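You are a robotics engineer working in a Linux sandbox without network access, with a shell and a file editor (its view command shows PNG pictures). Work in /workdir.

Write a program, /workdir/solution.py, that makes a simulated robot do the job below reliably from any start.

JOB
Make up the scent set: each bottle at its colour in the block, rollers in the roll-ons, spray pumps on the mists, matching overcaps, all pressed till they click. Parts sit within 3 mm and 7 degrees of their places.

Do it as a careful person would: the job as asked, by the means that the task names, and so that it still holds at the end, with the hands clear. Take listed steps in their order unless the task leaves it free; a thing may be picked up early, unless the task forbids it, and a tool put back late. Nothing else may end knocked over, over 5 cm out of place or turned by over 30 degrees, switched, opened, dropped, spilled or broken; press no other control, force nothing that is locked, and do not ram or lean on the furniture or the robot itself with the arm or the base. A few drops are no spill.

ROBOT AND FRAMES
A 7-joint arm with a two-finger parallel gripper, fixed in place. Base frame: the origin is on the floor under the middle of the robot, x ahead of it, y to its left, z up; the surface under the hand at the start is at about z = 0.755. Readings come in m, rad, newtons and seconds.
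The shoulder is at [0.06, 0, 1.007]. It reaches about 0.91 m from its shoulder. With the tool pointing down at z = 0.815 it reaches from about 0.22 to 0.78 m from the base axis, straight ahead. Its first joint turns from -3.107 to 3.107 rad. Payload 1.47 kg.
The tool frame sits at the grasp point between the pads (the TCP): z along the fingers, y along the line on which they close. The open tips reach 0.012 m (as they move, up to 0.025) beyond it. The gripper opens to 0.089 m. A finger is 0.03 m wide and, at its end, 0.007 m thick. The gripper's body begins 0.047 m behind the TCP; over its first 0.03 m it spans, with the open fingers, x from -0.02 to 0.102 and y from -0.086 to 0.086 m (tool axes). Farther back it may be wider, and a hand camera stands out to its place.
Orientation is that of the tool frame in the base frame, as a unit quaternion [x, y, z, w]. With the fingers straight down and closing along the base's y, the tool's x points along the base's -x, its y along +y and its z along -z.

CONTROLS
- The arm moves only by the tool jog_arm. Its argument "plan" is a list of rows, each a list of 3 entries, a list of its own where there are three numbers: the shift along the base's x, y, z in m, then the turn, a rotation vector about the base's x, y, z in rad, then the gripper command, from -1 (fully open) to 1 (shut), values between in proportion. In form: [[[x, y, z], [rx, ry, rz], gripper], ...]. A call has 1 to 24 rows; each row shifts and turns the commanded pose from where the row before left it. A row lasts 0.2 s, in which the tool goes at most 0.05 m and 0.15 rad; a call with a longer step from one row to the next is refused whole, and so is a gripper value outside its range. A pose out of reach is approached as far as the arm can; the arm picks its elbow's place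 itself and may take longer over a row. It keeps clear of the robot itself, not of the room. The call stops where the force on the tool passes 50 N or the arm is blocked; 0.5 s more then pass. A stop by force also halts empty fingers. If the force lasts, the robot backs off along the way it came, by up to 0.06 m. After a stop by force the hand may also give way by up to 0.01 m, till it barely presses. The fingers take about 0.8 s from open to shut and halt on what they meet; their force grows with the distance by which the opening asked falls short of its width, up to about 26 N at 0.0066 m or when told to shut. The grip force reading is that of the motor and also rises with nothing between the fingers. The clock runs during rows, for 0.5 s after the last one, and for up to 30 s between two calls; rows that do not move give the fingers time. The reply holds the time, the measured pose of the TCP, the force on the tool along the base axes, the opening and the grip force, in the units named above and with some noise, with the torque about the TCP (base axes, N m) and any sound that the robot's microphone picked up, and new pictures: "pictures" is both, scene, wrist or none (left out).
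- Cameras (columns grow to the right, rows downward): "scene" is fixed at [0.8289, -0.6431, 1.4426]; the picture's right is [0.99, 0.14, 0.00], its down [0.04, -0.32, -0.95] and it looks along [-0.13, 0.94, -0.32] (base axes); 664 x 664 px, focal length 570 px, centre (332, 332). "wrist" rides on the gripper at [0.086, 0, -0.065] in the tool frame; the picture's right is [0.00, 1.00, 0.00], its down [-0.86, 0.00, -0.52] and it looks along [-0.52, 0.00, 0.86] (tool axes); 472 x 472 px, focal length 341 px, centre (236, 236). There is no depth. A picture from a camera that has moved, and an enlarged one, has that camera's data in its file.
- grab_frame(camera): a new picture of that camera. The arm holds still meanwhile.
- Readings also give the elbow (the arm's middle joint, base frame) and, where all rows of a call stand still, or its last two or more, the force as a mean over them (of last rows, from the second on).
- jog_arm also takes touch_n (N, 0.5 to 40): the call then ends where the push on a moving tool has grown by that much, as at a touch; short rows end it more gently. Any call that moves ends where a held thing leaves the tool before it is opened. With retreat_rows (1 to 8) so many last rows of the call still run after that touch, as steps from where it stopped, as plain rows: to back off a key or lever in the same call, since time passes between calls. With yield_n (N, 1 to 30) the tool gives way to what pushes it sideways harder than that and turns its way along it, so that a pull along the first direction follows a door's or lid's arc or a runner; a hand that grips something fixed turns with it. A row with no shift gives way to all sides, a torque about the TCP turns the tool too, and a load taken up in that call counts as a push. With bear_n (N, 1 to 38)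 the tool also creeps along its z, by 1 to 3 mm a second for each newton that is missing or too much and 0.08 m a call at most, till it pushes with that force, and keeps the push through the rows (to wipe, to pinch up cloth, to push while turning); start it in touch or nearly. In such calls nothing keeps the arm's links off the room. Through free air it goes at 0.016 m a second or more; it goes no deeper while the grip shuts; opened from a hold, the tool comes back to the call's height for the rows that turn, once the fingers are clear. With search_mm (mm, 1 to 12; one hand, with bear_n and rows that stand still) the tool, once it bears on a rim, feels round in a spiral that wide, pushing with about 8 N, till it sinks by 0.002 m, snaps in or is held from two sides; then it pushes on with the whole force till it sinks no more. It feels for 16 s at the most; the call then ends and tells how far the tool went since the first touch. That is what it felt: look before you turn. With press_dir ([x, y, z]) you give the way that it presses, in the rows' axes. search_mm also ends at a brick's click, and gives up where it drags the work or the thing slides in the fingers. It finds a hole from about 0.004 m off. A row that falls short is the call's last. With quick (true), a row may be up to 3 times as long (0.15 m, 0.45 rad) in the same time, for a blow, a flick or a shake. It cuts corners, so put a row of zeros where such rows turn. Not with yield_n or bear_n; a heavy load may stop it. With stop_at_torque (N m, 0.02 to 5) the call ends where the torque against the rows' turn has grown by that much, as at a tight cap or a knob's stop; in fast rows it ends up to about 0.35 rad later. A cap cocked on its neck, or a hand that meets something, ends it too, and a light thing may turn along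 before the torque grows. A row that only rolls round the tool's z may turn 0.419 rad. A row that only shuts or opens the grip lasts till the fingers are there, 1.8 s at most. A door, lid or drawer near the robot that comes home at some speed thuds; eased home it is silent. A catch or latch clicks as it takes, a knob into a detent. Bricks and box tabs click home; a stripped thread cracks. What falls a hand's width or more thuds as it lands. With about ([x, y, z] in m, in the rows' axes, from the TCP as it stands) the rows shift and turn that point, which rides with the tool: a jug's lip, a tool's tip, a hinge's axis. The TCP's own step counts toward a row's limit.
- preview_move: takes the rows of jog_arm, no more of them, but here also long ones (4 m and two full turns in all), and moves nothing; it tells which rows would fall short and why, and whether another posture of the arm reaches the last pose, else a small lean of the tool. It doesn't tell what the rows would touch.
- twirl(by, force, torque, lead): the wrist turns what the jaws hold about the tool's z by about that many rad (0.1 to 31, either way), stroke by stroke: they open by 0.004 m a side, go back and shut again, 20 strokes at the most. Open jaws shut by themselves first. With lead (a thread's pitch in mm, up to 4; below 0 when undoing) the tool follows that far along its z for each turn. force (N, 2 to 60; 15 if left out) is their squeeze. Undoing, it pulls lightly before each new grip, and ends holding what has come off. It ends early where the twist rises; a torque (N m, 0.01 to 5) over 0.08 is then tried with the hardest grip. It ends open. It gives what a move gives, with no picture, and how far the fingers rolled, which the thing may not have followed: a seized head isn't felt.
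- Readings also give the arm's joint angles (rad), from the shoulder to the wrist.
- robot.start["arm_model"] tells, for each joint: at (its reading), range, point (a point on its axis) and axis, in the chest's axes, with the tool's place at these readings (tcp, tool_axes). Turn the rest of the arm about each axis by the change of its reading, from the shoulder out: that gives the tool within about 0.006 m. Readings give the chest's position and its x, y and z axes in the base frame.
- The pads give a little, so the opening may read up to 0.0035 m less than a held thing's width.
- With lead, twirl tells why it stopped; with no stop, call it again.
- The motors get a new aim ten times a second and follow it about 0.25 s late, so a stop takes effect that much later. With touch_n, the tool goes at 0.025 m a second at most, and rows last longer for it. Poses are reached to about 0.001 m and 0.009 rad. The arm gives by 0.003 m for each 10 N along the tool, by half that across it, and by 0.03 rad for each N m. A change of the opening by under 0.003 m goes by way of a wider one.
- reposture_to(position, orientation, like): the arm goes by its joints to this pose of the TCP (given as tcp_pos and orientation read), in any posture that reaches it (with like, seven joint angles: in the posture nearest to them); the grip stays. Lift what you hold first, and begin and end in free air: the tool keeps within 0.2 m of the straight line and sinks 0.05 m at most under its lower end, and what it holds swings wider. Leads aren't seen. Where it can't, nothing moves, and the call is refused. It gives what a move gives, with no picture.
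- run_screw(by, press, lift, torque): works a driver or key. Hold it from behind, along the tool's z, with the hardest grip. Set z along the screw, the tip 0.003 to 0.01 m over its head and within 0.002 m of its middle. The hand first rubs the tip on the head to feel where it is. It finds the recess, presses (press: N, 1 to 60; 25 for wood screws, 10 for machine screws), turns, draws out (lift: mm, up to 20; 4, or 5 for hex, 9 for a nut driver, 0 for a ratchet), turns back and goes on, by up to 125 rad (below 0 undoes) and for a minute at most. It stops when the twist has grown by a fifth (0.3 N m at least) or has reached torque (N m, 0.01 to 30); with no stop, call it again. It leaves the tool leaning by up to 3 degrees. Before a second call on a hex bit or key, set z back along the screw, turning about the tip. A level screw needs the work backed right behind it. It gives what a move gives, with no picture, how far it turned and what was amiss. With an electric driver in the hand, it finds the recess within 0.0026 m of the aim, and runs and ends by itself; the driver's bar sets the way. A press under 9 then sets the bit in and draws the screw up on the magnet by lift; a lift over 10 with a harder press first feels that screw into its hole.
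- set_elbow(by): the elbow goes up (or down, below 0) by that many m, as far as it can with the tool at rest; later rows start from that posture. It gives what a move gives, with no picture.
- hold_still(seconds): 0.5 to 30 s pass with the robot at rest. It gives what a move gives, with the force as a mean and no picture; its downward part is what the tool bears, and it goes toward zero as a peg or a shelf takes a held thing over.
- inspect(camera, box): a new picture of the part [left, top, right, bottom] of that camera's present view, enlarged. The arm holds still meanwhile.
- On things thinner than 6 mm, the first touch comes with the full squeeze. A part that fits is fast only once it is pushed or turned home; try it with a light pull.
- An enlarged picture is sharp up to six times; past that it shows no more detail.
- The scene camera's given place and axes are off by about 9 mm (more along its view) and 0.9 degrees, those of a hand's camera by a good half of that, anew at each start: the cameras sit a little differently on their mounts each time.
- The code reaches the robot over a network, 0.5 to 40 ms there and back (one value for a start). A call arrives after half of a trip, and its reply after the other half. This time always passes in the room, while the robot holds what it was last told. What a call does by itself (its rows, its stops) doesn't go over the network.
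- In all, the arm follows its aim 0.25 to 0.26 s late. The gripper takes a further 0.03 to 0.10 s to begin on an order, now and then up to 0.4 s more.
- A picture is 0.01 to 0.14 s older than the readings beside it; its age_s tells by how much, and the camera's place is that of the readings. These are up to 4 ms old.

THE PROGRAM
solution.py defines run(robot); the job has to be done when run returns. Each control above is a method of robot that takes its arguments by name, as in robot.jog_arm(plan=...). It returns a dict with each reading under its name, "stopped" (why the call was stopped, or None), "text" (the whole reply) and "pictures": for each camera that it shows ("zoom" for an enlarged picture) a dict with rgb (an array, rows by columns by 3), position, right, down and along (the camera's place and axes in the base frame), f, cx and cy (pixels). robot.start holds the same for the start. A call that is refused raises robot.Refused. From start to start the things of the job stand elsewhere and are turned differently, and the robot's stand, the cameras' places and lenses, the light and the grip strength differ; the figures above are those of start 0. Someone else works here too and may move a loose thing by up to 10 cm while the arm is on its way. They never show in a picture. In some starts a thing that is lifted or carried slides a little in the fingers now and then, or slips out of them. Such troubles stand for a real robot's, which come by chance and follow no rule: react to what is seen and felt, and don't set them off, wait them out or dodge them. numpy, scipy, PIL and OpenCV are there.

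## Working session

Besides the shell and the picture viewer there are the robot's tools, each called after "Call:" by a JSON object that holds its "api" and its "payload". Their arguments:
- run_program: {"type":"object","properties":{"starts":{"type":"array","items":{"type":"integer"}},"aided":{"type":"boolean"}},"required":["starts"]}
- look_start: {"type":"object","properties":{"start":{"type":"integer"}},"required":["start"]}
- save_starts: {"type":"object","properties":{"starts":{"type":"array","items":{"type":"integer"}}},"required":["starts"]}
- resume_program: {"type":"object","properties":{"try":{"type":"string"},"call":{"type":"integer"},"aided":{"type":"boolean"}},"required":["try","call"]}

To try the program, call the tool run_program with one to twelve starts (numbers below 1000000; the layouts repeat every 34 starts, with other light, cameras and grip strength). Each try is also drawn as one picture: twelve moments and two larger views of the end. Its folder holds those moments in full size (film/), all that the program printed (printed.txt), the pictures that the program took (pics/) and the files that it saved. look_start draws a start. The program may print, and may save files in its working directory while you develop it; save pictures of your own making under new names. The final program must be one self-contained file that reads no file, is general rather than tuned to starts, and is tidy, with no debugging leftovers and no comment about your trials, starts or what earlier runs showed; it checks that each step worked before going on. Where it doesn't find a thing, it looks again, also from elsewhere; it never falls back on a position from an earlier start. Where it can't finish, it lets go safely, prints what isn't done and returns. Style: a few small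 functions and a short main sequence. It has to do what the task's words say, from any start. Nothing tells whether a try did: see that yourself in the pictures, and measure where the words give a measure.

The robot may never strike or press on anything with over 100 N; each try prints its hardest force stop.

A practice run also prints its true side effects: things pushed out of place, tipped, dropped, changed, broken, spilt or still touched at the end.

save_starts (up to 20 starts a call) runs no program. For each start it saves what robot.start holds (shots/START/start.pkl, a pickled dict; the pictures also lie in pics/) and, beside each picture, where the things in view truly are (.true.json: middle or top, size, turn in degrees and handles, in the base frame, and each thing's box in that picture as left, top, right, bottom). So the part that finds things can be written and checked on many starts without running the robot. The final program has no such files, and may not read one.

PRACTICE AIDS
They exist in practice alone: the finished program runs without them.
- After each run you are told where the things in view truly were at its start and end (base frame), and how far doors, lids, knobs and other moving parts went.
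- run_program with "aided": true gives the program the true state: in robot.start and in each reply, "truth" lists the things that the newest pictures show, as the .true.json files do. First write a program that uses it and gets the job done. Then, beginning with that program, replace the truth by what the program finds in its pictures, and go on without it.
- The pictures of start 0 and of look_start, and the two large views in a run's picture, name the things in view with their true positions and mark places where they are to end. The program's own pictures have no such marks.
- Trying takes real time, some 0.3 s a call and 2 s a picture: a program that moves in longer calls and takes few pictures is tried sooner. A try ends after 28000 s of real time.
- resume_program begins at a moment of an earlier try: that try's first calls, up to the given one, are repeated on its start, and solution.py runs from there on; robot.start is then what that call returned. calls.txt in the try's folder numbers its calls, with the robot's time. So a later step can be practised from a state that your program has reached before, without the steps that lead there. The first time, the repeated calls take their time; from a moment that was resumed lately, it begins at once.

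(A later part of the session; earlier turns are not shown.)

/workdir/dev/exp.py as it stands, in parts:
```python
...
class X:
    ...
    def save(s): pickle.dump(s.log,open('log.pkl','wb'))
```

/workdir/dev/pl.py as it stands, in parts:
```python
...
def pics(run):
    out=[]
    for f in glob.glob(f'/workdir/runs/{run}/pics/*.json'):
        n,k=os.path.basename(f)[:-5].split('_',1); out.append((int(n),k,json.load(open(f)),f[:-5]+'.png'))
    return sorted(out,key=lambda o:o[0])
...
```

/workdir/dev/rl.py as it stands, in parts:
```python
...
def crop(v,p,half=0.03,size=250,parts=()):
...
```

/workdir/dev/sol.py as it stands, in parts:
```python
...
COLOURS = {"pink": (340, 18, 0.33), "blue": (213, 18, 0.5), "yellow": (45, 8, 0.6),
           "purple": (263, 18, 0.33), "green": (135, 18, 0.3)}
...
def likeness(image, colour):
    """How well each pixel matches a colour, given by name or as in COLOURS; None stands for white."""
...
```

Call:
{"api": "run_program", "payload": {"starts": [380,381,382,383,384,385,386,387,388,389,390]}}

```text
start 380: the program ran to its end; ended at 1085 s after 855 calls; force stops 0; side effects: none; picture: runs/023_start380/film.png
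truly, at the start (base frame, m): walnut scent block middle [0.423, 0.448, 0.768], turned -40.0 degrees; pink scent bottle middle [0.261, 0.747, 0.767], turned -45.0 degrees; blue scent bottle middle [0.27, 0.444, 0.785], turned 170.0 degrees; yellow scent bottle middle [0.284, 0.619, 0.794], turned -45.0 degrees; purple scent bottle middle [0.122, 0.586, 0.767], turned 133.0 degrees; green scent bottle middle [0.111, 0.687, 0.767], turned -136.0 degrees; roller ball plug middle [0.537, 0.224, 0.767], turned -18.0 degrees; spray pump middle [0.605, 0.14, 0.764], turned -43.0 degrees; roller ball plug middle [0.496, 0.511, 0.767], turned -143.0 degrees; spray pump middle [0.638, 0.106, 0.764], turned -5.0 degrees; roller ball plug middle [0.445, 0.288, 0.767], turned 176.0 degrees; pink overcap middle [0.716, 0.221, 0.78], turned -45.0 degrees; blue overcap middle [0.674, 0.359, 0.773], turned -167.0 degrees; yellow overcap middle [0.826, 0.172, 0.767], turned -94.0 degrees; purple overcap middle [0.645, 0.292, 0.782], turned -45.0 degrees; green overcap middle [0.749, 0.265, 0.771], turned 141.0 degrees
truly, at the end (base frame, m): walnut scent block middle [0.423, 0.448, 0.768], turned -40.0 degrees; pink scent bottle middle [0.355, 0.523, 0.794], turned -135.0 degrees; blue scent bottle middle [0.393, 0.491, 0.794], turned 109.0 degrees; yellow scent bottle middle [0.432, 0.458, 0.794], turned -75.0 degrees; purple scent bottle middle [0.469, 0.426, 0.794], turned 17.0 degrees; green scent bottle middle [0.508, 0.393, 0.794], turned -114.0 degrees; pink overcap middle [0.355, 0.523, 0.829], turned 54.0 degrees; blue overcap middle [0.393, 0.491, 0.831], turned -77.0 degrees; yellow overcap middle [0.432, 0.458, 0.829], turned -14.0 degrees; purple overcap middle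 [0.469, 0.426, 0.831], turned -60.0 degrees; green overcap middle [0.508, 0.393, 0.829], turned 112.0 degrees; small funnel middle [0.519, 0.598, 0.78], turned -45.0 degrees; scent bottle board middle [0.236, 0.622, 0.762], turned -45.0 degrees; kitchen scale tare button middle [0.66, 0.441, 0.774], slid to -0.0 (shut 0.0, open 0.002); closure board middle [0.658, 0.234, 0.782], turned -45.0 degrees; empty spare bottle middle [0.398, 0.711, 0.79], turned -5.0 degrees
truly, parts that move: kitchen scale tare button slides from 0 (shut) to 2 (open) mm: -0 at the start, -0 to -0 on the way, -0 at the end
Setback: the part slipped out of the fingers.

start 381: the program ran to its end; ended at 751 s after 623 calls; force stops 0; side effects: none; picture: runs/023_start381/film.png
truly, at the start (base frame, m): walnut scent block middle [0.402, 0.382, 0.768], turned -39.0 degrees; pink scent bottle middle [0.219, 0.62, 0.794], turned -48.0 degrees; blue scent bottle middle [0.308, 0.341, 0.785], turned -58.0 degrees; yellow scent bottle middle [0.228, 0.573, 0.794], turned 55.0 degrees; purple scent bottle middle [0.097, 0.549, 0.785], turned -174.0 degrees; green scent bottle middle [0.133, 0.518, 0.785], turned 43.0 degrees; roller ball plug middle [0.367, 0.302, 0.767], turned 79.0 degrees; spray pump middle [0.581, 0.075, 0.766], turned -66.0 degrees; roller ball plug middle [0.485, 0.148, 0.767], turned 163.0 degrees; spray pump middle [0.606, 0.06, 0.77], turned -22.0 degrees; roller ball plug middle [0.577, 0.0, 0.767], turned -45.0 degrees; pink overcap middle [0.69, 0.186, 0.771], turned 64.0 degrees; blue overcap middle [0.621, 0.283, 0.773], turned -68.0 degrees; yellow overcap middle [0.68, 0.115, 0.78], turned -45.0 degrees; purple overcap middle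 [0.574, 0.221, 0.782], turned -45.0 degrees; green overcap middle [0.609, 0.186, 0.78], turned -45.0 degrees
truly, at the end (base frame, m): walnut scent block middle [0.402, 0.382, 0.768], turned -39.0 degrees; pink scent bottle middle [0.332, 0.455, 0.794], turned -64.0 degrees; blue scent bottle middle [0.371, 0.423, 0.794], turned 1.0 degrees; yellow scent bottle middle [0.41, 0.392, 0.794], turned 25.0 degrees; purple scent bottle middle [0.448, 0.359, 0.794], turned 82.0 degrees; green scent bottle middle [0.487, 0.328, 0.794], turned -2.0 degrees; pink overcap middle [0.332, 0.455, 0.829], turned 154.0 degrees; blue overcap middle [0.371, 0.423, 0.831], turned 21.0 degrees; yellow overcap middle [0.41, 0.392, 0.829], turned -76.0 degrees; purple overcap middle [0.448, 0.359, 0.831], turned -15.0 degrees; green overcap middle [0.487, 0.328, 0.829], turned -75.0 degrees; small funnel middle [0.449, 0.527, 0.78], turned -45.0 degrees; kitchen scale tare button middle [0.59, 0.371, 0.774], slid to -0.0 (shut 0.0, open 0.002); closure board middle [0.587, 0.163, 0.782], turned -45.0 degrees; scent bottle board middle [0.219, 0.573, 0.762], turned -48.0 degrees; kitchen scale middle [0.611, 0.47, 0.764], turned -45.0 degrees
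truly, parts that move: kitchen scale tare button slides from 0 (shut) to 2 (open) mm: -0 at the start, -0 to -0 on the way, -0 at the end

start 382: the program ran to its end; ended at 1089 s after 908 calls; force stops 0; side effects: none; picture: runs/023_start382/film.png
truly, at the start (base frame, m): walnut scent block middle [0.394, 0.374, 0.768], turned -47.0 degrees; pink scent bottle middle [0.162, 0.682, 0.794], turned 31.0 degrees; blue scent bottle middle [0.262, 0.378, 0.785], turned -143.0 degrees; yellow scent bottle middle [0.196, 0.594, 0.794], turned -94.0 degrees; purple scent bottle middle [0.07, 0.566, 0.785], turned -130.0 degrees; green scent bottle middle [0.025, 0.637, 0.785], turned -80.0 degrees; roller ball plug middle [0.388, 0.499, 0.767], turned -146.0 degrees; spray pump middle [0.6, 0.105, 0.8], turned -45.0 degrees; roller ball plug middle [0.646, -0.011, 0.767], turned -134.0 degrees; spray pump middle [0.624, 0.03, 0.765], turned -71.0 degrees; roller ball plug middle [0.5, 0.365, 0.767], turned -126.0 degrees; pink overcap middle [0.679, 0.195, 0.767], turned 126.0 degrees; blue overcap middle [0.571, 0.312, 0.773], turned 138.0 degrees; yellow overcap middle [0.711, 0.107, 0.78], turned 10.0 degrees; purple overcap middle [0.629, 0.284, 0.773], turned 3.0 degrees; green overcap middle [0.597, 0.162, 0.78], turned 97.0 degrees
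truly, at the end (base frame, m): walnut scent block middle [0.394, 0.374, 0.768], turned -47.0 degrees; pink scent bottle middle [0.334, 0.456, 0.794], turned 15.0 degrees; blue scent bottle middle [0.369, 0.419, 0.794], turned -98.0 degrees; yellow scent bottle middle [0.402, 0.382, 0.794], turned -122.0 degrees; purple scent bottle middle [0.437, 0.345, 0.794], turned 126.0 degrees; green scent bottle middle [0.471, 0.309, 0.794], turned -141.0 degrees; pink overcap middle [0.334, 0.456, 0.829], turned 89.0 degrees; blue overcap middle [0.369, 0.419, 0.831], turned -148.0 degrees; yellow overcap middle [0.402, 0.382, 0.829], turned 84.0 degrees; purple overcap middle [0.437, 0.345, 0.831], turned 78.0 degrees; green overcap middle [0.471, 0.309, 0.829], turned 96.0 degrees; small funnel middle [0.449, 0.527, 0.78], turned -45.0 degrees; kitchen scale tare button middle [0.59, 0.371, 0.774], slid to -0.0 (shut 0.0, open 0.002); closure board middle [0.587, 0.163, 0.782], turned -45.0 degrees; scent bottle board middle [0.189, 0.601, 0.762], turned -44.0 degrees; empty spare bottle middle [0.328, 0.64, 0.79], turned -5.0 degrees
truly, parts that move: kitchen scale tare button slides from 0 (shut) to 2 (open) mm: -0 at the start, -0 to -0 on the way, -0 at the end
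Setback: the roller is no longer where it was.

start 383: the program ran to its end; ended at 865 s after 715 calls; force stops 0; side effects: none; picture: runs/023_start383/film.png
truly, at the start (base frame, m): walnut scent block middle [0.44, 0.397, 0.768], turned -46.0 degrees; pink scent bottle middle [0.263, 0.64, 0.794], turned -46.0 degrees; blue scent bottle middle [0.363, 0.336, 0.785], turned -174.0 degrees; yellow scent bottle middle [0.312, 0.59, 0.794], turned -46.0 degrees; purple scent bottle middle [0.205, 0.463, 0.785], turned 7.0 degrees; green scent bottle middle [0.124, 0.567, 0.785], turned 8.0 degrees; roller ball plug middle [0.589, 0.356, 0.767], turned 98.0 degrees; spray pump middle [0.67, 0.105, 0.8], turned -45.0 degrees; roller ball plug middle [0.469, 0.23, 0.767], turned -114.0 degrees; spray pump middle [0.624, 0.033, 0.764], turned -51.0 degrees; roller ball plug middle [0.787, 0.038, 0.767], turned -167.0 degrees; pink overcap middle [0.716, 0.15, 0.78], turned -45.0 degrees; blue overcap middle [0.575, 0.306, 0.767], turned 46.0 degrees; yellow overcap middle [0.759, 0.132, 0.78], turned 103.0 degrees; purple overcap middle [0.688, 0.292, 0.773], turned 10.0 degrees; green overcap middle [0.68, 0.186, 0.78], turned -45.0 degrees
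truly, at the end (base frame, m): walnut scent block middle [0.44, 0.397, 0.768], turned -46.0 degrees; pink scent bottle middle [0.38, 0.477, 0.794], turned -62.0 degrees; blue scent bottle middle [0.414, 0.442, 0.794], turned -113.0 degrees; yellow scent bottle middle [0.449, 0.405, 0.794], turned -62.0 degrees; purple scent bottle middle [0.484, 0.369, 0.794], turned 37.0 degrees; green scent bottle middle [0.518, 0.333, 0.794], turned -112.0 degrees; pink overcap middle [0.38, 0.477, 0.829], turned 74.0 degrees; blue overcap middle [0.414, 0.442, 0.831], turned -74.0 degrees; yellow overcap middle [0.449, 0.405, 0.829], turned -167.0 degrees; purple overcap middle [0.484, 0.369, 0.831], turned 99.0 degrees; green overcap middle [0.518, 0.333, 0.829], turned -60.0 degrees; small funnel middle [0.52, 0.527, 0.78], turned -45.0 degrees; scent bottle board middle [0.264, 0.593, 0.762], turned -46.0 degrees; kitchen scale tare button middle [0.66, 0.371, 0.774], slid to -0.0 (shut 0.0, open 0.002); empty spare bottle middle [0.398, 0.64, 0.79], turned -5.0 degrees; empty spare bottle middle [0.457, 0.64, 0.79], turned 115.0 degrees
truly, parts that move: kitchen scale tare button slides from 0 (shut) to 2 (open) mm: -0 at the start, -0 to -0 on the way, -0 at the end

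start 384: the program ran to its end; ended at 879 s after 707 calls; force stops 0; side effects: none; picture: runs/023_start384/film.png
truly, at the start (base frame, m): walnut scent block middle [0.326, 0.416, 0.768], turned -24.0 degrees; pink scent bottle middle [0.111, 0.623, 0.794], turned -89.0 degrees; blue scent bottle middle [0.145, 0.418, 0.785], turned 100.0 degrees; yellow scent bottle middle [0.213, 0.567, 0.794], turned -23.0 degrees; purple scent bottle middle [0.101, 0.493, 0.785], turned 122.0 degrees; roller ball plug middle [0.502, 0.322, 0.767], turned 40.0 degrees; spray pump middle [0.52, 0.057, 0.764], turned -159.0 degrees; roller ball plug middle [0.388, 0.217, 0.767], turned -124.0 degrees; spray pump middle [0.582, 0.05, 0.773], turned 77.0 degrees; roller ball plug middle [0.685, 0.17, 0.767], turned 57.0 degrees; pink overcap middle [0.616, 0.279, 0.771], turned 27.0 degrees; blue overcap middle [0.504, 0.222, 0.782], turned 155.0 degrees; yellow overcap middle [0.656, 0.077, 0.78], turned 111.0 degrees; purple overcap middle [0.583, 0.25, 0.767], turned -40.0 degrees; green overcap middle [0.578, 0.174, 0.78], turned -40.0 degrees; kitchen scale tare button middle [0.554, 0.406, 0.774], slid to -0.0 (shut 0.0, open 0.002)
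truly, at the end (base frame, m): walnut scent block middle [0.326, 0.416, 0.768], turned -24.0 degrees; pink scent bottle middle [0.24, 0.469, 0.794], turned -104.0 degrees; blue scent bottle middle [0.285, 0.448, 0.794], turned 27.0 degrees; yellow scent bottle middle [0.33, 0.428, 0.794], turned -38.0 degrees; purple scent bottle middle [0.377, 0.407, 0.794], turned 32.0 degrees; green scent bottle middle [0.422, 0.386, 0.794], turned 66.0 degrees; pink overcap middle [0.24, 0.469, 0.829], turned 87.0 degrees; blue overcap middle [0.285, 0.448, 0.831], turned 155.0 degrees; yellow overcap middle [0.33, 0.428, 0.829], turned 110.0 degrees; purple overcap middle [0.377, 0.407, 0.831], turned 32.0 degrees; green overcap middle [0.422, 0.386, 0.829], turned -39.0 degrees; small funnel middle [0.413, 0.562, 0.78], turned -45.0 degrees; kitchen scale tare button middle [0.554, 0.406, 0.774], slid to -0.0 (shut 0.0, open 0.002); scent bottle board middle [0.148, 0.601, 0.762], turned -45.0 degrees; closure board middle [0.558, 0.15, 0.782], turned -40.0 degrees; empty spare bottle middle [0.292, 0.675, 0.79], turned -5.0 degrees
truly, parts that move: kitchen scale tare button slides from 0 (shut) to 2 (open) mm: -0 at the start, -0 to -0 on the way, -0 at the end

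start 385: the program ran to its end; ended at 932 s after 767 calls; force stops 0; side effects: none; picture: runs/023_start385/film.png
truly, at the start (base frame, m): walnut scent block middle [0.453, 0.371, 0.768], turned -52.0 degrees; pink scent bottle middle [0.234, 0.633, 0.794], turned -74.0 degrees; blue scent bottle middle [0.238, 0.386, 0.785], turned -92.0 degrees; yellow scent bottle middle [0.251, 0.586, 0.794], turned -42.0 degrees; purple scent bottle middle [0.107, 0.509, 0.785], turned -103.0 degrees; green scent bottle middle [0.13, 0.608, 0.794], turned -42.0 degrees; roller ball plug middle [0.443, 0.172, 0.767], turned -69.0 degrees; spray pump middle [0.583, 0.038, 0.764], turned -126.0 degrees; roller ball plug middle [0.532, 0.062, 0.767], turned 66.0 degrees; spray pump middle [0.662, -0.049, 0.764], turned 57.0 degrees; roller ball plug middle [0.498, 0.099, 0.767], turned 47.0 degrees; pink overcap middle [0.667, 0.1, 0.78], turned -114.0 degrees; blue overcap middle [0.574, 0.221, 0.782], turned -45.0 degrees; yellow overcap middle [0.786, 0.07, 0.771], turned 115.0 degrees; purple overcap middle [0.7, 0.207, 0.773], turned 92.0 degrees; green overcap middle [0.645, 0.15, 0.78], turned -45.0 degrees
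truly, at the end (base frame, m): walnut scent block middle [0.453, 0.371, 0.768], turned -52.0 degrees; pink scent bottle middle [0.402, 0.458, 0.794], turned -89.0 degrees; blue scent bottle middle [0.433, 0.419, 0.794], turned -61.0 degrees; yellow scent bottle middle [0.463, 0.379, 0.794], turned -71.0 degrees; purple scent bottle middle [0.494, 0.339, 0.794], turned -86.0 degrees; green scent bottle middle [0.524, 0.3, 0.794], turned -102.0 degrees; pink overcap middle [0.402, 0.458, 0.829], turned -39.0 degrees; blue overcap middle [0.433, 0.419, 0.831], turned 0.0 degrees; yellow overcap middle [0.463, 0.379, 0.829], turned -140.0 degrees; purple overcap middle [0.494, 0.339, 0.831], turned 153.0 degrees; green overcap middle [0.524, 0.3, 0.829], turned -74.0 degrees; small funnel middle [0.484, 0.492, 0.78], turned -45.0 degrees; kitchen scale tare button middle [0.625, 0.335, 0.774], slid to -0.0 (shut 0.0, open 0.002); empty spare bottle middle [0.363, 0.605, 0.79], turned -5.0 degrees; empty spare bottle middle [0.421, 0.605, 0.79], turned 115.0 degrees; bottle rack middle [0.392, 0.605, 0.766], turned -45.0 degrees
truly, parts that move: kitchen scale tare button slides from 0 (shut) to 2 (open) mm: -0 at the start, -0 to -0 on the way, -0 at the end
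Setback: the roller is no longer where it was.

start 386: the program ran to its end; ended at 1052 s after 916 calls; force stops 0; side effects: none; picture: runs/023_start386/film.png
truly, at the start (base frame, m): walnut scent block middle [0.396, 0.396, 0.768], turned -45.0 degrees; pink scent bottle middle [0.18, 0.699, 0.785], turned -22.0 degrees; blue scent bottle middle [0.125, 0.478, 0.785], turned -130.0 degrees; yellow scent bottle middle [0.276, 0.613, 0.775], turned -27.0 degrees; purple scent bottle middle [0.059, 0.555, 0.767], turned -42.0 degrees; green scent bottle middle [0.06, 0.639, 0.785], turned -53.0 degrees; roller ball plug middle [0.363, 0.233, 0.767], turned 127.0 degrees; spray pump middle [0.52, 0.087, 0.773], turned -140.0 degrees; roller ball plug middle [0.557, 0.266, 0.767], turned 20.0 degrees; spray pump middle [0.591, -0.024, 0.764], turned -84.0 degrees; roller ball plug middle [0.51, 0.375, 0.767], turned -50.0 degrees; pink overcap middle [0.576, 0.103, 0.78], turned 83.0 degrees; blue overcap middle [0.496, 0.224, 0.782], turned -43.0 degrees; yellow overcap middle [0.666, 0.102, 0.78], turned -57.0 degrees; purple overcap middle [0.533, 0.189, 0.782], turned -43.0 degrees; green overcap middle [0.631, 0.266, 0.771], turned -144.0 degrees
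truly, at the end (base frame, m): walnut scent block middle [0.396, 0.396, 0.768], turned -45.0 degrees; pink scent bottle middle [0.334, 0.475, 0.794], turned 22.0 degrees; blue scent bottle middle [0.369, 0.441, 0.794], turned -146.0 degrees; yellow scent bottle middle [0.405, 0.405, 0.794], turned 96.0 degrees; purple scent bottle middle [0.44, 0.369, 0.794], turned -136.0 degrees; green scent bottle middle [0.475, 0.334, 0.794], turned -99.0 degrees; pink overcap middle [0.334, 0.475, 0.829], turned 129.0 degrees; blue overcap middle [0.369, 0.441, 0.831], turned 1.0 degrees; yellow overcap middle [0.405, 0.405, 0.829], turned 32.0 degrees; purple overcap middle [0.44, 0.369, 0.831], turned 1.0 degrees; green overcap middle [0.475, 0.334, 0.829], turned -61.0 degrees; small funnel middle [0.449, 0.527, 0.78], turned -45.0 degrees; scent bottle board middle [0.184, 0.566, 0.762], turned -45.0 degrees; closure board middle [0.547, 0.132, 0.782], turned -43.0 degrees; empty spare bottle middle [0.328, 0.64, 0.79], turned -5.0 degrees; empty spare bottle middle [0.386, 0.64, 0.79], turned 115.0 degrees
truly, parts that move: dropper teat slides from 0 (shut) to 2 (open) mm: -0 at the start, -0 to -0 on the way, -0 at the end; kitchen scale tare button slides from 0 (shut) to 2 (open) mm: -0 at the start, -0 to -0 on the way, -0 at the end
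Setback: the part slipped out of the fingers.
Setback: the part slipped out of the fingers.

start 387: the program ran to its end; ended at 1096 s after 851 calls; force stops 0; side effects: none; picture: runs/023_start387/film.png
truly, at the start (base frame, m): walnut scent block middle [0.406, 0.468, 0.768], turned -33.0 degrees; pink scent bottle middle [0.27, 0.761, 0.767], turned -47.0 degrees; blue scent bottle middle [0.197, 0.547, 0.785], turned -168.0 degrees; yellow scent bottle middle [0.25, 0.666, 0.794], turned -147.0 degrees; purple scent bottle middle [0.172, 0.653, 0.794], turned -26.0 degrees; green scent bottle middle [0.089, 0.667, 0.785], turned 117.0 degrees; roller ball plug middle [0.763, 0.265, 0.767], turned 157.0 degrees; spray pump middle [0.619, 0.214, 0.773], turned 179.0 degrees; roller ball plug middle [0.714, 0.106, 0.767], turned 62.0 degrees; spray pump middle [0.596, 0.137, 0.764], turned -40.0 degrees; roller ball plug middle [0.47, 0.268, 0.767], turned -102.0 degrees; pink overcap middle [0.706, 0.307, 0.767], turned 128.0 degrees; blue overcap middle [0.588, 0.434, 0.773], turned -137.0 degrees; yellow overcap middle [0.709, 0.202, 0.78], turned -77.0 degrees; purple overcap middle [0.647, 0.406, 0.773], turned 19.0 degrees; green overcap middle [0.633, 0.279, 0.78], turned 114.0 degrees
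truly, at the end (base frame, m): walnut scent block middle [0.405, 0.466, 0.768], turned -32.0 degrees; pink scent bottle middle [0.328, 0.53, 0.794], turned -30.0 degrees; blue scent bottle middle [0.37, 0.503, 0.794], turned 84.0 degrees; yellow scent bottle middle [0.412, 0.476, 0.794], turned 146.0 degrees; purple scent bottle middle [0.455, 0.449, 0.794], turned -57.0 degrees; green scent bottle middle [0.497, 0.422, 0.794], turned 26.0 degrees; pink overcap middle [0.328, 0.53, 0.829], turned 119.0 degrees; blue overcap middle [0.37, 0.503, 0.831], turned 178.0 degrees; yellow overcap middle [0.412, 0.476, 0.829], turned 13.0 degrees; purple overcap middle [0.455, 0.449, 0.831], turned -27.0 degrees; green overcap middle [0.497, 0.422, 0.829], turned 83.0 degrees; kitchen scale tare button middle [0.625, 0.477, 0.774], slid to -0.0 (shut 0.0, open 0.002); small funnel middle [0.484, 0.633, 0.78], turned -45.0 degrees; closure board middle [0.622, 0.269, 0.782], turned -45.0 degrees; scent bottle board middle [0.238, 0.66, 0.762], turned -44.0 degrees; kitchen scale middle [0.647, 0.577, 0.764], turned -45.0 degrees
truly, parts that move: kitchen scale tare button slides from 0 (shut) to 2 (open) mm: -0 at the start, -0 to -0 on the way, -0 at the end
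Setback: the bottle did not go home.
Setback: the bottle has moved.

start 388: the program ran to its end; ended at 999 s after 834 calls; force stops 0; side effects: none; picture: runs/023_start388/film.png
truly, at the start (base frame, m): walnut scent block middle [0.367, 0.434, 0.768], turned 99.0 degrees; pink scent bottle middle [0.172, 0.671, 0.794], turned 19.0 degrees; blue scent bottle middle [0.188, 0.492, 0.785], turned -64.0 degrees; yellow scent bottle middle [0.22, 0.638, 0.794], turned 85.0 degrees; purple scent bottle middle [0.101, 0.581, 0.785], turned 10.0 degrees; green scent bottle middle [0.059, 0.672, 0.785], turned 143.0 degrees; roller ball plug middle [0.558, 0.223, 0.776], turned -9.0 degrees; spray pump middle [0.542, 0.112, 0.764], turned 173.0 degrees; roller ball plug middle [0.445, 0.23, 0.767], turned -107.0 degrees; spray pump middle [0.616, 0.086, 0.764], turned 80.0 degrees; roller ball plug middle [0.72, 0.102, 0.767], turned -112.0 degrees; pink overcap middle [0.645, 0.221, 0.78], turned -45.0 degrees; blue overcap middle [0.561, 0.388, 0.773], turned 88.0 degrees; yellow overcap middle [0.68, 0.186, 0.78], turned -45.0 degrees; purple overcap middle [0.607, 0.346, 0.767], turned 135.0 degrees; green overcap middle [0.609, 0.256, 0.78], turned -45.0 degrees
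truly, at the end (base frame, m): walnut scent block middle [0.367, 0.433, 0.768], turned 99.0 degrees; pink scent bottle middle [0.371, 0.332, 0.794], turned -10.0 degrees; blue scent bottle middle [0.363, 0.382, 0.794], turned -78.0 degrees; yellow scent bottle middle [0.356, 0.431, 0.794], turned 69.0 degrees; purple scent bottle middle [0.348, 0.481, 0.794], turned -6.0 degrees; green scent bottle middle [0.34, 0.53, 0.794], turned 129.0 degrees; pink overcap middle [0.371, 0.332, 0.829], turned 0.0 degrees; blue overcap middle [0.363, 0.382, 0.831], turned 103.0 degrees; yellow overcap middle [0.356, 0.431, 0.829], turned -25.0 degrees; purple overcap middle [0.348, 0.481, 0.831], turned 13.0 degrees; green overcap middle [0.34, 0.53, 0.829], turned -15.0 degrees; small funnel middle [0.449, 0.598, 0.78], turned -45.0 degrees; kitchen scale tare button middle [0.59, 0.441, 0.774], slid to -0.0 (shut 0.0, open 0.002); scent bottle board middle [0.206, 0.627, 0.762], turned -45.0 degrees; empty spare bottle middle [0.328, 0.711, 0.79], turned -5.0 degrees; empty spare bottle middle [0.386, 0.711, 0.79], turned 115.0 degrees
truly, parts that move: kitchen scale tare button slides from 0 (shut) to 2 (open) mm: -0 at the start, -0 to -0 on the way, -0 at the end
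Setback: the overcap is no longer where it was.

start 389: the program ran to its end; ended at 896 s after 710 calls; force stops 0; side effects: none; picture: runs/023_start389/film.png
truly, at the start (base frame, m): walnut scent block middle [0.373, 0.364, 0.768], turned -37.0 degrees; pink scent bottle middle [0.133, 0.623, 0.794], turned -42.0 degrees; blue scent bottle middle [0.155, 0.408, 0.767], turned 38.0 degrees; yellow scent bottle middle [0.215, 0.574, 0.794], turned 137.0 degrees; purple scent bottle middle [0.144, 0.559, 0.794], turned -50.0 degrees; green scent bottle middle [-0.003, 0.627, 0.785], turned 100.0 degrees; roller ball plug middle [0.505, 0.089, 0.776], turned 165.0 degrees; spray pump middle [0.538, 0.051, 0.8], turned -48.0 degrees; roller ball plug middle [0.349, 0.183, 0.767], turned -106.0 degrees; spray pump middle [0.573, -0.002, 0.773], turned 107.0 degrees; roller ball plug middle [0.698, -0.009, 0.767], turned -121.0 degrees; pink overcap middle [0.661, 0.136, 0.771], turned -148.0 degrees; blue overcap middle [0.494, 0.268, 0.767], turned -10.0 degrees; yellow overcap middle [0.622, 0.028, 0.78], turned -101.0 degrees; purple overcap middle [0.525, 0.14, 0.782], turned -132.0 degrees; green overcap middle [0.579, 0.235, 0.771], turned -155.0 degrees
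truly, at the end (base frame, m): walnut scent block middle [0.373, 0.364, 0.768], turned -37.0 degrees; pink scent bottle middle [0.301, 0.434, 0.794], turned -73.0 degrees; blue scent bottle middle [0.34, 0.403, 0.794], turned -9.0 degrees; yellow scent bottle middle [0.381, 0.374, 0.794], turned 105.0 degrees; purple scent bottle middle [0.42, 0.344, 0.794], turned -140.0 degrees; green scent bottle middle [0.461, 0.315, 0.794], turned -7.0 degrees; pink overcap middle [0.301, 0.434, 0.829], turned -59.0 degrees; blue overcap middle [0.34, 0.403, 0.831], turned 105.0 degrees; yellow overcap middle [0.381, 0.374, 0.829], turned -103.0 degrees; purple overcap middle [0.42, 0.344, 0.831], turned -146.0 degrees; green overcap middle [0.461, 0.315, 0.829], turned 158.0 degrees; small funnel middle [0.413, 0.492, 0.78], turned -45.0 degrees; kitchen scale tare button middle [0.554, 0.335, 0.774], slid to -0.0 (shut 0.0, open 0.002); closure board middle [0.527, 0.109, 0.782], turned -48.0 degrees; kitchen scale middle [0.576, 0.435, 0.764], turned -45.0 degrees; empty spare bottle middle [0.292, 0.605, 0.79], turned -5.0 degrees
truly, parts that move: kitchen scale tare button slides from 0 (shut) to 2 (open) mm: -0 at the start, -0 to -0 on the way, -0 at the end; dropper teat slides from 0 (shut) to 2 (open) mm: -0 at the start, -0 to -0 on the way, -0 at the end; heat knob turns from 0 (shut) to 180 (open) degrees: 0 at the start, 0 to 0 on the way, 0 at the end

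start 390: the program ran to its end; ended at 1108 s after 893 calls; force stops 0; side effects: none; picture: runs/023_start390/film.png
truly, at the start (base frame, m): walnut scent block middle [0.394, 0.346, 0.768], turned -55.0 degrees; pink scent bottle middle [0.244, 0.598, 0.767], turned -37.0 degrees; blue scent bottle middle [0.184, 0.368, 0.767], turned 166.0 degrees; yellow scent bottle middle [0.288, 0.545, 0.78], turned 115.0 degrees; purple scent bottle middle [0.181, 0.483, 0.794], turned -141.0 degrees; green scent bottle middle [0.072, 0.613, 0.785], turned 106.0 degrees; roller ball plug middle [0.573, -0.022, 0.767], turned -119.0 degrees; spray pump middle [0.616, 0.036, 0.773], turned 175.0 degrees; roller ball plug middle [0.73, -0.007, 0.767], turned 123.0 degrees; spray pump middle [0.587, -0.071, 0.764], turned -11.0 degrees; roller ball plug middle [0.322, 0.219, 0.767], turned 117.0 degrees; pink overcap middle [0.645, 0.079, 0.78], turned -45.0 degrees; blue overcap middle [0.55, 0.194, 0.782], turned -8.0 degrees; yellow overcap middle [0.702, 0.094, 0.771], turned 168.0 degrees; purple overcap middle [0.595, 0.168, 0.782], turned 180.0 degrees; green overcap middle [0.609, 0.115, 0.78], turned -45.0 degrees
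truly, at the end (base frame, m): walnut scent block middle [0.394, 0.347, 0.768], turned -55.0 degrees; pink scent bottle middle [0.348, 0.436, 0.794], turned -133.0 degrees; blue scent bottle middle [0.376, 0.395, 0.794], turned -171.0 degrees; yellow scent bottle middle [0.403, 0.353, 0.794], turned 9.0 degrees; purple scent bottle middle [0.432, 0.313, 0.794], turned -172.0 degrees; green scent bottle middle [0.461, 0.271, 0.794], turned 106.0 degrees; pink overcap middle [0.348, 0.436, 0.829], turned 42.0 degrees; blue overcap middle [0.376, 0.395, 0.831], turned 39.0 degrees; yellow overcap middle [0.403, 0.353, 0.829], turned -117.0 degrees; purple overcap middle [0.432, 0.313, 0.831], turned -164.0 degrees; green overcap middle [0.461, 0.271, 0.829], turned 67.0 degrees; small funnel middle [0.449, 0.456, 0.78], turned -45.0 degrees; scent bottle board middle [0.179, 0.521, 0.762], turned -45.0 degrees; empty spare bottle middle [0.328, 0.569, 0.79], turned -5.0 degrees; kitchen scale tare button middle [0.59, 0.3, 0.774], slid to -0.0 (shut 0.0, open 0.002); empty spare bottle middle [0.386, 0.569, 0.79], turned 115.0 degrees
truly, parts that move: kitchen scale tare button slides from 0 (shut) to 2 (open) mm: -0 at the start, -0 to -0 on the way, -0 at the end
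Setback: the part slipped out of the fingers.
```

```bash
cd /workdir
for d in runs/022_start* runs/023_start*; do ls $d/pics/*wrist.png | sort -t/ -k4 -n | tail -1; done > /tmp/l.txt
python3 - <<'E'
from PIL import Image, ImageDraw
import numpy as np
fs=open('/tmp/l.txt').read().split()
M=Image.new('RGB',(4*380,6*180))
for i,f in enumerate(fs):
    a=np.asarray(Image.open(f).convert('RGB').resize((380,380),Image.LANCZOS)).astype(float)[10:190]
    im=Image.fromarray((a*min(2.2,230/np.percentile(a,99))).clip(0,255).astype('uint8'))
    ImageDraw.Draw(im).text((3,165),f.split('/')[1],fill=(255,0,0)); M.paste(im,(i%4*380,i//4*180))
M.save('/tmp/ends.png')
T={380:(423,448,-40,[355,523,393,491,432,458,469,426,508,393]),381:(402,382,-39,[332,455,371,423,410,392,448,359,487,328]),
382:(394,374,-47,[334,456,369,419,402,382,437,345,471,309]),383:(440,397,-46,[380,477,414,442,449,405,484,369,518,333]),
384:(326,416,-24,[240,469,285,448,330,428,377,407,422,386]),385:(453,371,-52,[402,458,433,419,463,379,494,339,524,300]),
386:(396,396,-45,[334,475,369,441,405,405,440,369,475,334]),387:(405,466,-32,[328,530,370,503,412,476,455,449,497,422]),
388:(367,433,99,[371,332,363,382,356,431,348,481,340,530]),389:(373,364,-37,[301,434,340,403,381,374,420,344,461,315]),
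390:(394,347,-55,[348,436,376,395,403,353,432,313,461,271])}
for s,(x,y,a,p) in T.items():
    a=np.radians(a); u=np.array([np.cos(a),np.sin(a)]); v=np.array([-u[1],u[0]])
    print(s,'worst offset from hole, mm: %.1f'%np.linalg.norm(np.reshape(p,(5,2))-([x,y]+12*v+np.outer(np.arange(-2,3)*50,u)),axis=1).max())
E
cat dev/plain.py | head -40; cat dev/pl.py; python3 dev/pl.py 023_start387 2>/dev/null | sed -n 1,3p | cut -c1-300
```

```text
380 worst offset from hole, mm: 1.8
381 worst offset from hole, mm: 1.0
382 worst offset from hole, mm: 0.9
383 worst offset from hole, mm: 0.9
384 worst offset from hole, mm: 1.4
385 worst offset from hole, mm: 1.8
386 worst offset from hole, mm: 1.2
387 worst offset from hole, mm: 1.7
388 worst offset from hole, mm: 0.9
389 worst offset from hole, mm: 1.8
390 worst offset from hole, mm: 1.5
"""views of a plain run"""
from rl import *
from pl import pics
import sol
r0=Run('019_start278')
p0=r0.start['pictures']['wrist']; A0=Rotation.from_quat(r0.start['orientation']).as_matrix()
CAM=A0.T@frame(p0['along'],p0['right']); EYE=A0.T@(np.array(p0['position'])-r0.start['tcp_pos'])
class Rob:
    start=r0.start
class Plain:
    def __init__(s,name,start=None):
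        s.L=[p for p in pics(name) if p[0]>0]; s.P={n:(j,f) for n,k,j,f in s.L}
        rob=Rob(); rob.start=start or r0.start
        s.hand=Hand(rob); s.bench=Bench(s.hand)
        s.sv=[s.V(p[0]) for p in s.L[:35]]; extra=iter([s.V(p[0]) for p in s.L[35:37]])
        s.hand.station=lambda *a:next(extra); s.bench.calibrate(s.sv)
    def V(s,n):
        j,f=s.P[n]; A=frame(j['along'],j['right'])@CAM.T
        return View({**j,'rgb':np.array(Image.open(f).convert('RGB'))},np.array(j['position'])-A@EYE,A,s.hand.lens)
def hm(h,c,half=0.09,k=4):
    lo=cells(np.array(c)-half); hi=cells(np.array(c)+half); a=h[lo[1]:hi[1],lo[0]:hi[0]]
    return cv2.resize(cv2.applyColorMap((a/0.07*255).clip(0,255).astype(np.uint8),cv2.COLORMAP_TURBO)[::-1,:,::-1],None,fx=k,fy=k,interpolation=cv2.INTER_NEAREST)
def gdesc(p,r):
    h=p.seen_from(r.position,r.axes); ax=r.axes.clip(-1,1)
    return ' '.join(map(str,('cost %.2f'%r.cost,'direct' if r.direct else 'RESTAGE','SIDE'*bool(r.aside.any())+'w',round(r.width*1e3),'tilt %.0f'%np.degrees(np.arccos(-ax[2,2])),'roll %.0f'%np.degrees(np.arcsin(ax[2,1])),'a %.0f'%np.degrees(np.arctan2(h.axis[0],-h.axis[2])),h.middle*1e3,'blocked',r.blocked)))
"""pl.py run a b: list pictures of a plain run"""
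import sys,glob,json,os,numpy as np
def pics(run):
    out=[]
    for f in glob.glob(f'/workdir/runs/{run}/pics/*.json'):
        n,k=os.path.basename(f)[:-5].split('_',1); out.append((int(n),k,json.load(open(f)),f[:-5]+'.png'))
    return sorted(out,key=lambda o:o[0])
if __name__=='__main__':
    for n,k,j,f in pics(sys.argv[1]):
        if int(sys.argv[2])<=n<=int(sys.argv[3]):
            p=np.array(j['position']); print(n,k,p.round(3),round(j['f']))
```

View /tmp/ends.png

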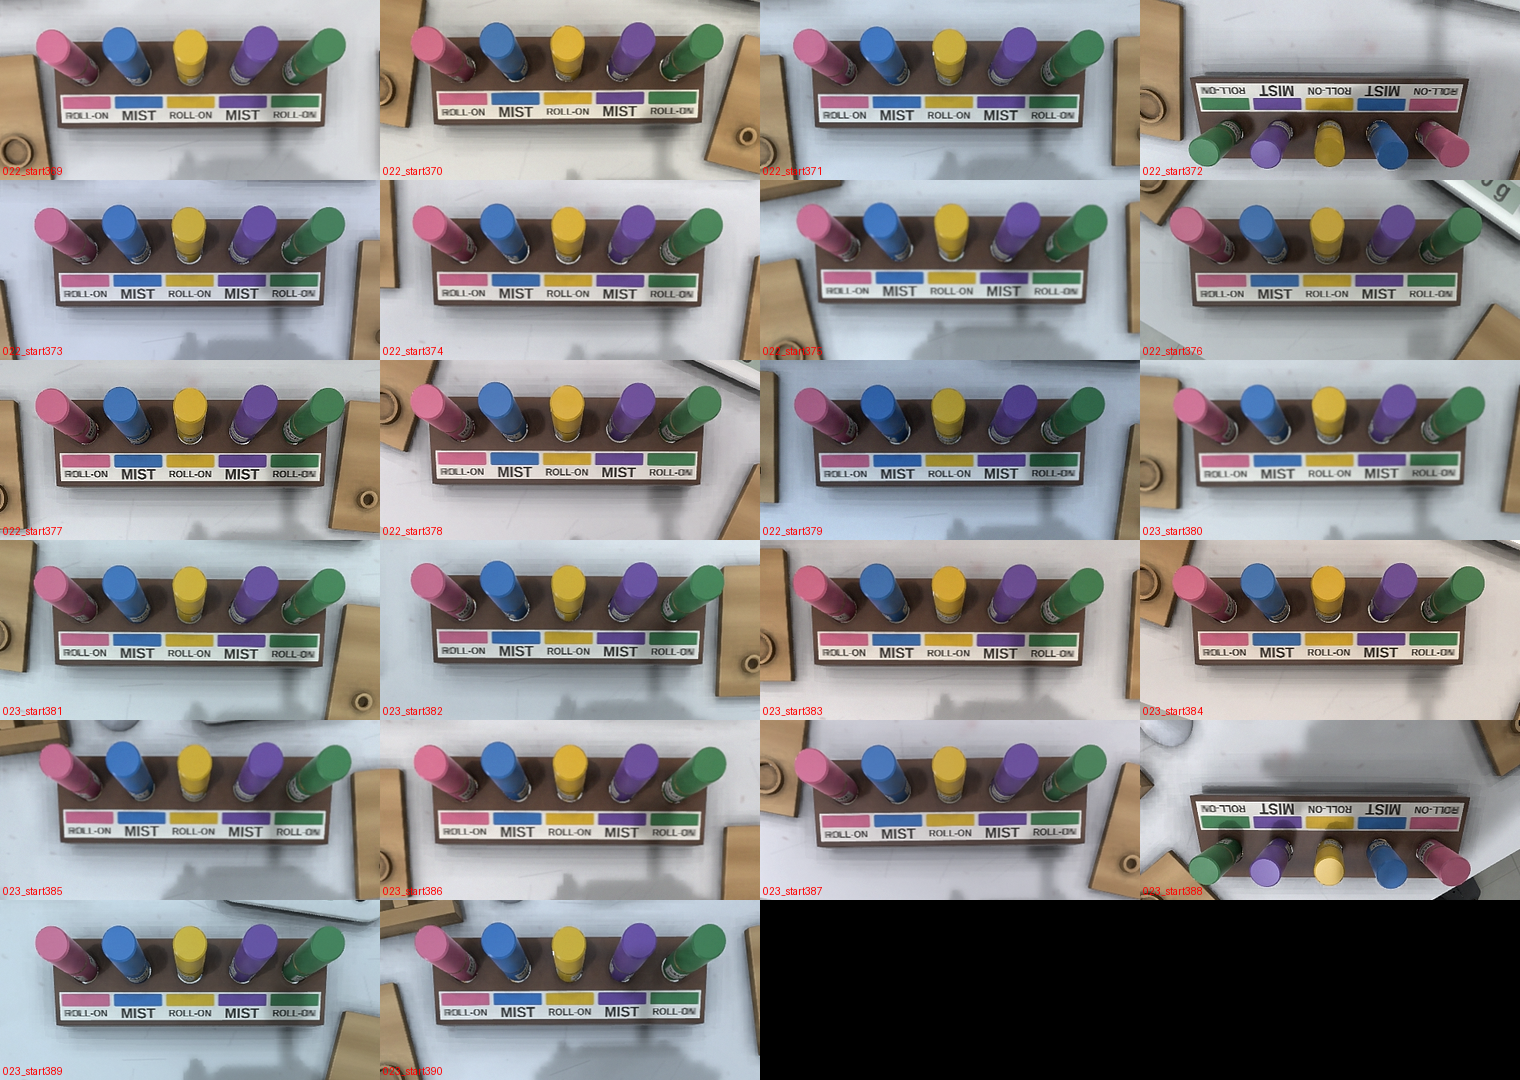

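```bash
cd /workdir/dev && cat > t81.py <<'E'
from pl import pics
from sol import *
import glob,os
from PIL import Image, ImageDraw
runs=sorted(os.path.basename(d) for d in glob.glob('/workdir/runs/02[123]_start*'))
M=Image.new('RGB',(5*380,7*170))
def load(f):
    a=np.asarray(Image.open(f).convert('RGB')).astype(np.float32); p=a[::8,::8].reshape(-1,3); o=np.argsort(p.mean(1))
    return a/p[o[int(.75*len(o)):int(.95*len(o))]].mean(0)
def cnt(a): return np.array([(likeness(a[:236],c)>.4).sum() for c in COLOURS])
for i,r in enumerate(runs):
    L=[p for p in pics(r) if p[1]=='wrist']; last=L[-1]
    B=[p for p in L if np.linalg.norm(np.subtract(p[2]['position'],last[2]['position']))<.008]
    full=cnt(load(last[3]))
    for p in B[::-1]:
        a=load(p[3])
        if (cnt(a)<.8*full).all(): break
    im=Image.fromarray((a*210).clip(0,255).astype('uint8')).resize((380,380),Image.LANCZOS).crop((0,15,380,185))
    ImageDraw.Draw(im).text((3,155),r[4:]+' #%d'%p[0],fill=(255,0,0)); M.paste(im,(i%5*380,i//5*170))
    if r.endswith('387'): print([p[0] for p in B])
M.save('/tmp/pre.png')
E
python3 t81.py; python3 pl.py 023_start387 285 440 | awk '{printf "%s %s %s %s %s | ", $1,$2,$3,$4,$5}'
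```

```text
[321, 348, 376, 412, 426, 443, 486, 511, 536, 567, 593, 616, 640, 665, 697, 725, 751, 776, 800, 825, 849, 880, 906]
286 zoom [0.798 0.118 1.018] | 289 zoom [0.692 0.224 1. | 292 zoom [0.548 0.24 1. | 295 zoom [0.697 0.151 1. | 299 zoom [0.604 0.004 1. | 302 zoom [0.677 0.363 1.007] | 305 zoom [0.663 0.511 1.033] | 308 zoom [0.52 0.549 1.006] | 311 zoom [0.683 0.366 1.007] | 315 zoom [0.804 0.282 1.033] | 318 zoom [0.769 0.14 1.007] | 321 wrist [0.373 0.417 1.042] | 324 zoom [0.193 0.735 0.95 | 334 wrist [0.516 0.511 0.974] | 335 zoom [0.516 0.511 0.974] | 345 zoom [0.511 0.512 1.002] | 348 wrist [0.374 0.417 1.041] | 351 zoom [0.271 0.747 0.949] | 361 wrist [0.496 0.477 0.972] | 362 zoom [0.496 0.477 0.972] | 373 zoom [0.496 0.477 1.001] | 376 wrist [0.374 0.417 1.042] | 379 zoom [0.219 0.629 0.948] | 388 wrist [0.454 0.505 0.974] | 389 zoom [0.454 0.505 0.974] | 400 zoom [0.451 0.5 1. | 403 zoom [0.472 0.438 1. | 406 zoom [0.434 0.608 1. | 409 zoom [0.265 0.566 1. | 412 wrist [0.374 0.417 1.041] | 413 zoom [0.374 0.417 1.041] | 416 zoom [0.263 0.563 1. | 420 zoom [0.432 0.606 1. | 423 zoom [0.47 0.435 1. | 426 wrist [0.374 0.414 1.041] | 429 zoom [0.382 0.593 0.954] | 433 zoom [0.264 0.562 1. | 436 zoom [0.434 0.604 1. | 439 zoom [0.471 0.435 1. | 
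```

View /tmp/pre.png

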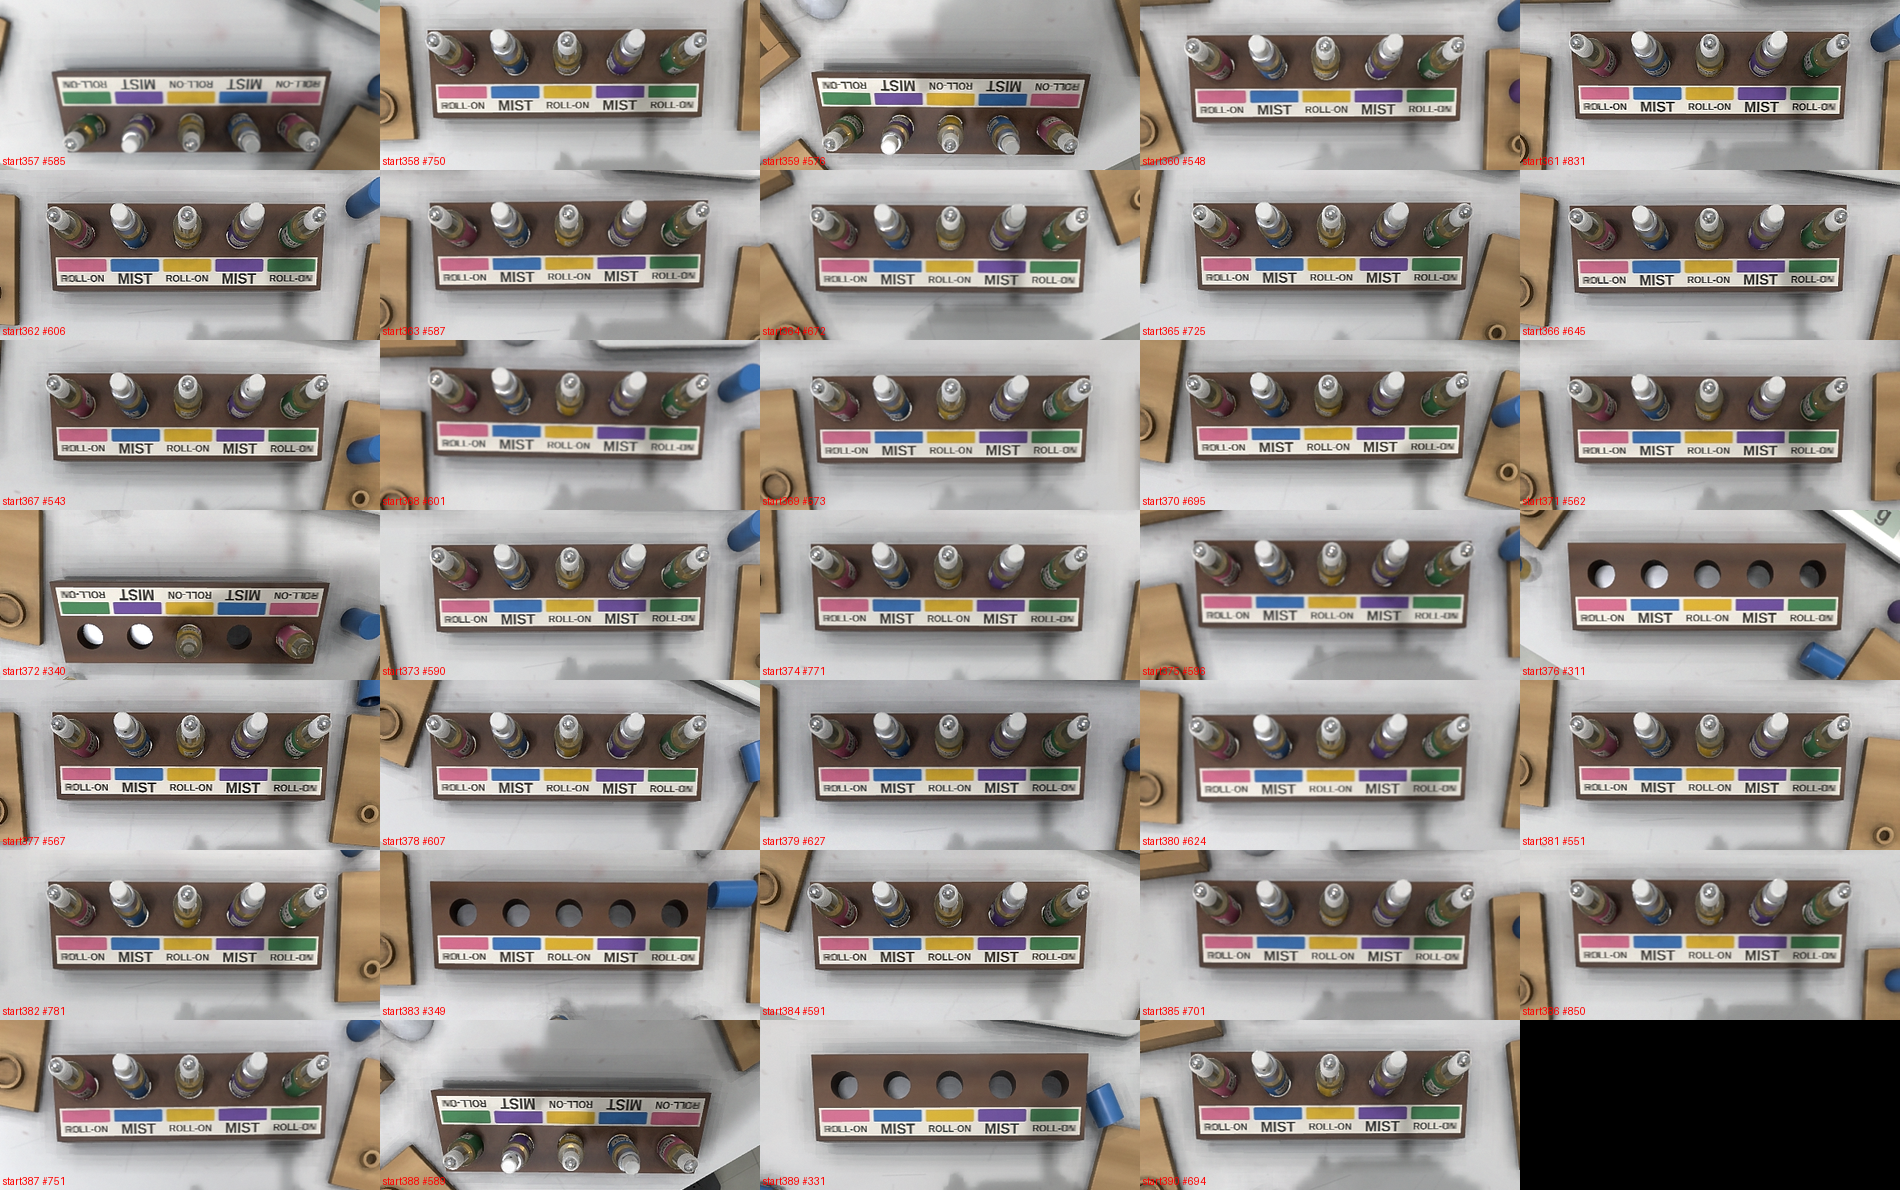

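```bash
cd /workdir/dev && cat > t82.py <<'E'
from pl import pics
from sol import *
from PIL import Image, ImageDraw
M=Image.new('RGB',(4*380,170+2*380))
def load(f):
    a=np.asarray(Image.open(f).convert('RGB')).astype(np.float32); p=a[::8,::8].reshape(-1,3); o=np.argsort(p.mean(1))
    return a/p[o[int(.75*len(o)):int(.95*len(o))]].mean(0)
def cnt(a): return np.array([(likeness(a[:200,100:340] if c=='blue' else a[:236],c)>.4).sum() for c in COLOURS])
def im(a): return Image.fromarray((a*210).clip(0,255).astype('uint8')).resize((380,380),Image.LANCZOS)
for i,r in enumerate(['022_start372','022_start376','023_start383','023_start389']):
    L=[p for p in pics(r) if p[1]=='wrist']; last=L[-1]
    B=[p for p in L if np.linalg.norm(np.subtract(p[2]['position'],last[2]['position']))<.008]
    full=cnt(load(last[3]))
    for p in B[::-1]:
        a=load(p[3])
        if (cnt(a)<.8*full).all(): break
    t=im(a).crop((0,15,380,185)); ImageDraw.Draw(t).text((3,155),r[4:]+' #%d'%p[0],fill=(255,0,0)); M.paste(t,(i*380,0))
P={p[0]:p[3] for p in pics('023_start387')}
for i,n in enumerate([379,388,400,403,406,412,443,486]):
    t=im(load(P[n])); ImageDraw.Draw(t).text((3,3),'387 #%d'%n,fill=(255,0,0)); M.paste(t,(i%4*380,170+i//4*380))
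M.save('/tmp/pre.png')
E
python3 t82.py; cd ..; cmp solution.py runs/023_start390/solution.py && cmp solution.py runs/021_start357/solution.py && echo same; grep -nE "open\(|pickle|truth|import os|sleep|TODO" solution.py; awk 'length>120' solution.py | wc -l; cat runs/02[123]_start*/printed.txt | sort | uniq -c
```

```text
same
0
      1 Setback: the bottle did not go home.
      1 Setback: the bottle has moved.
      1 Setback: the fingers met something on the way.
      3 Setback: the overcap is no longer where it was.
      5 Setback: the part slipped out of the fingers.
      5 Setback: the roller is no longer where it was.
```

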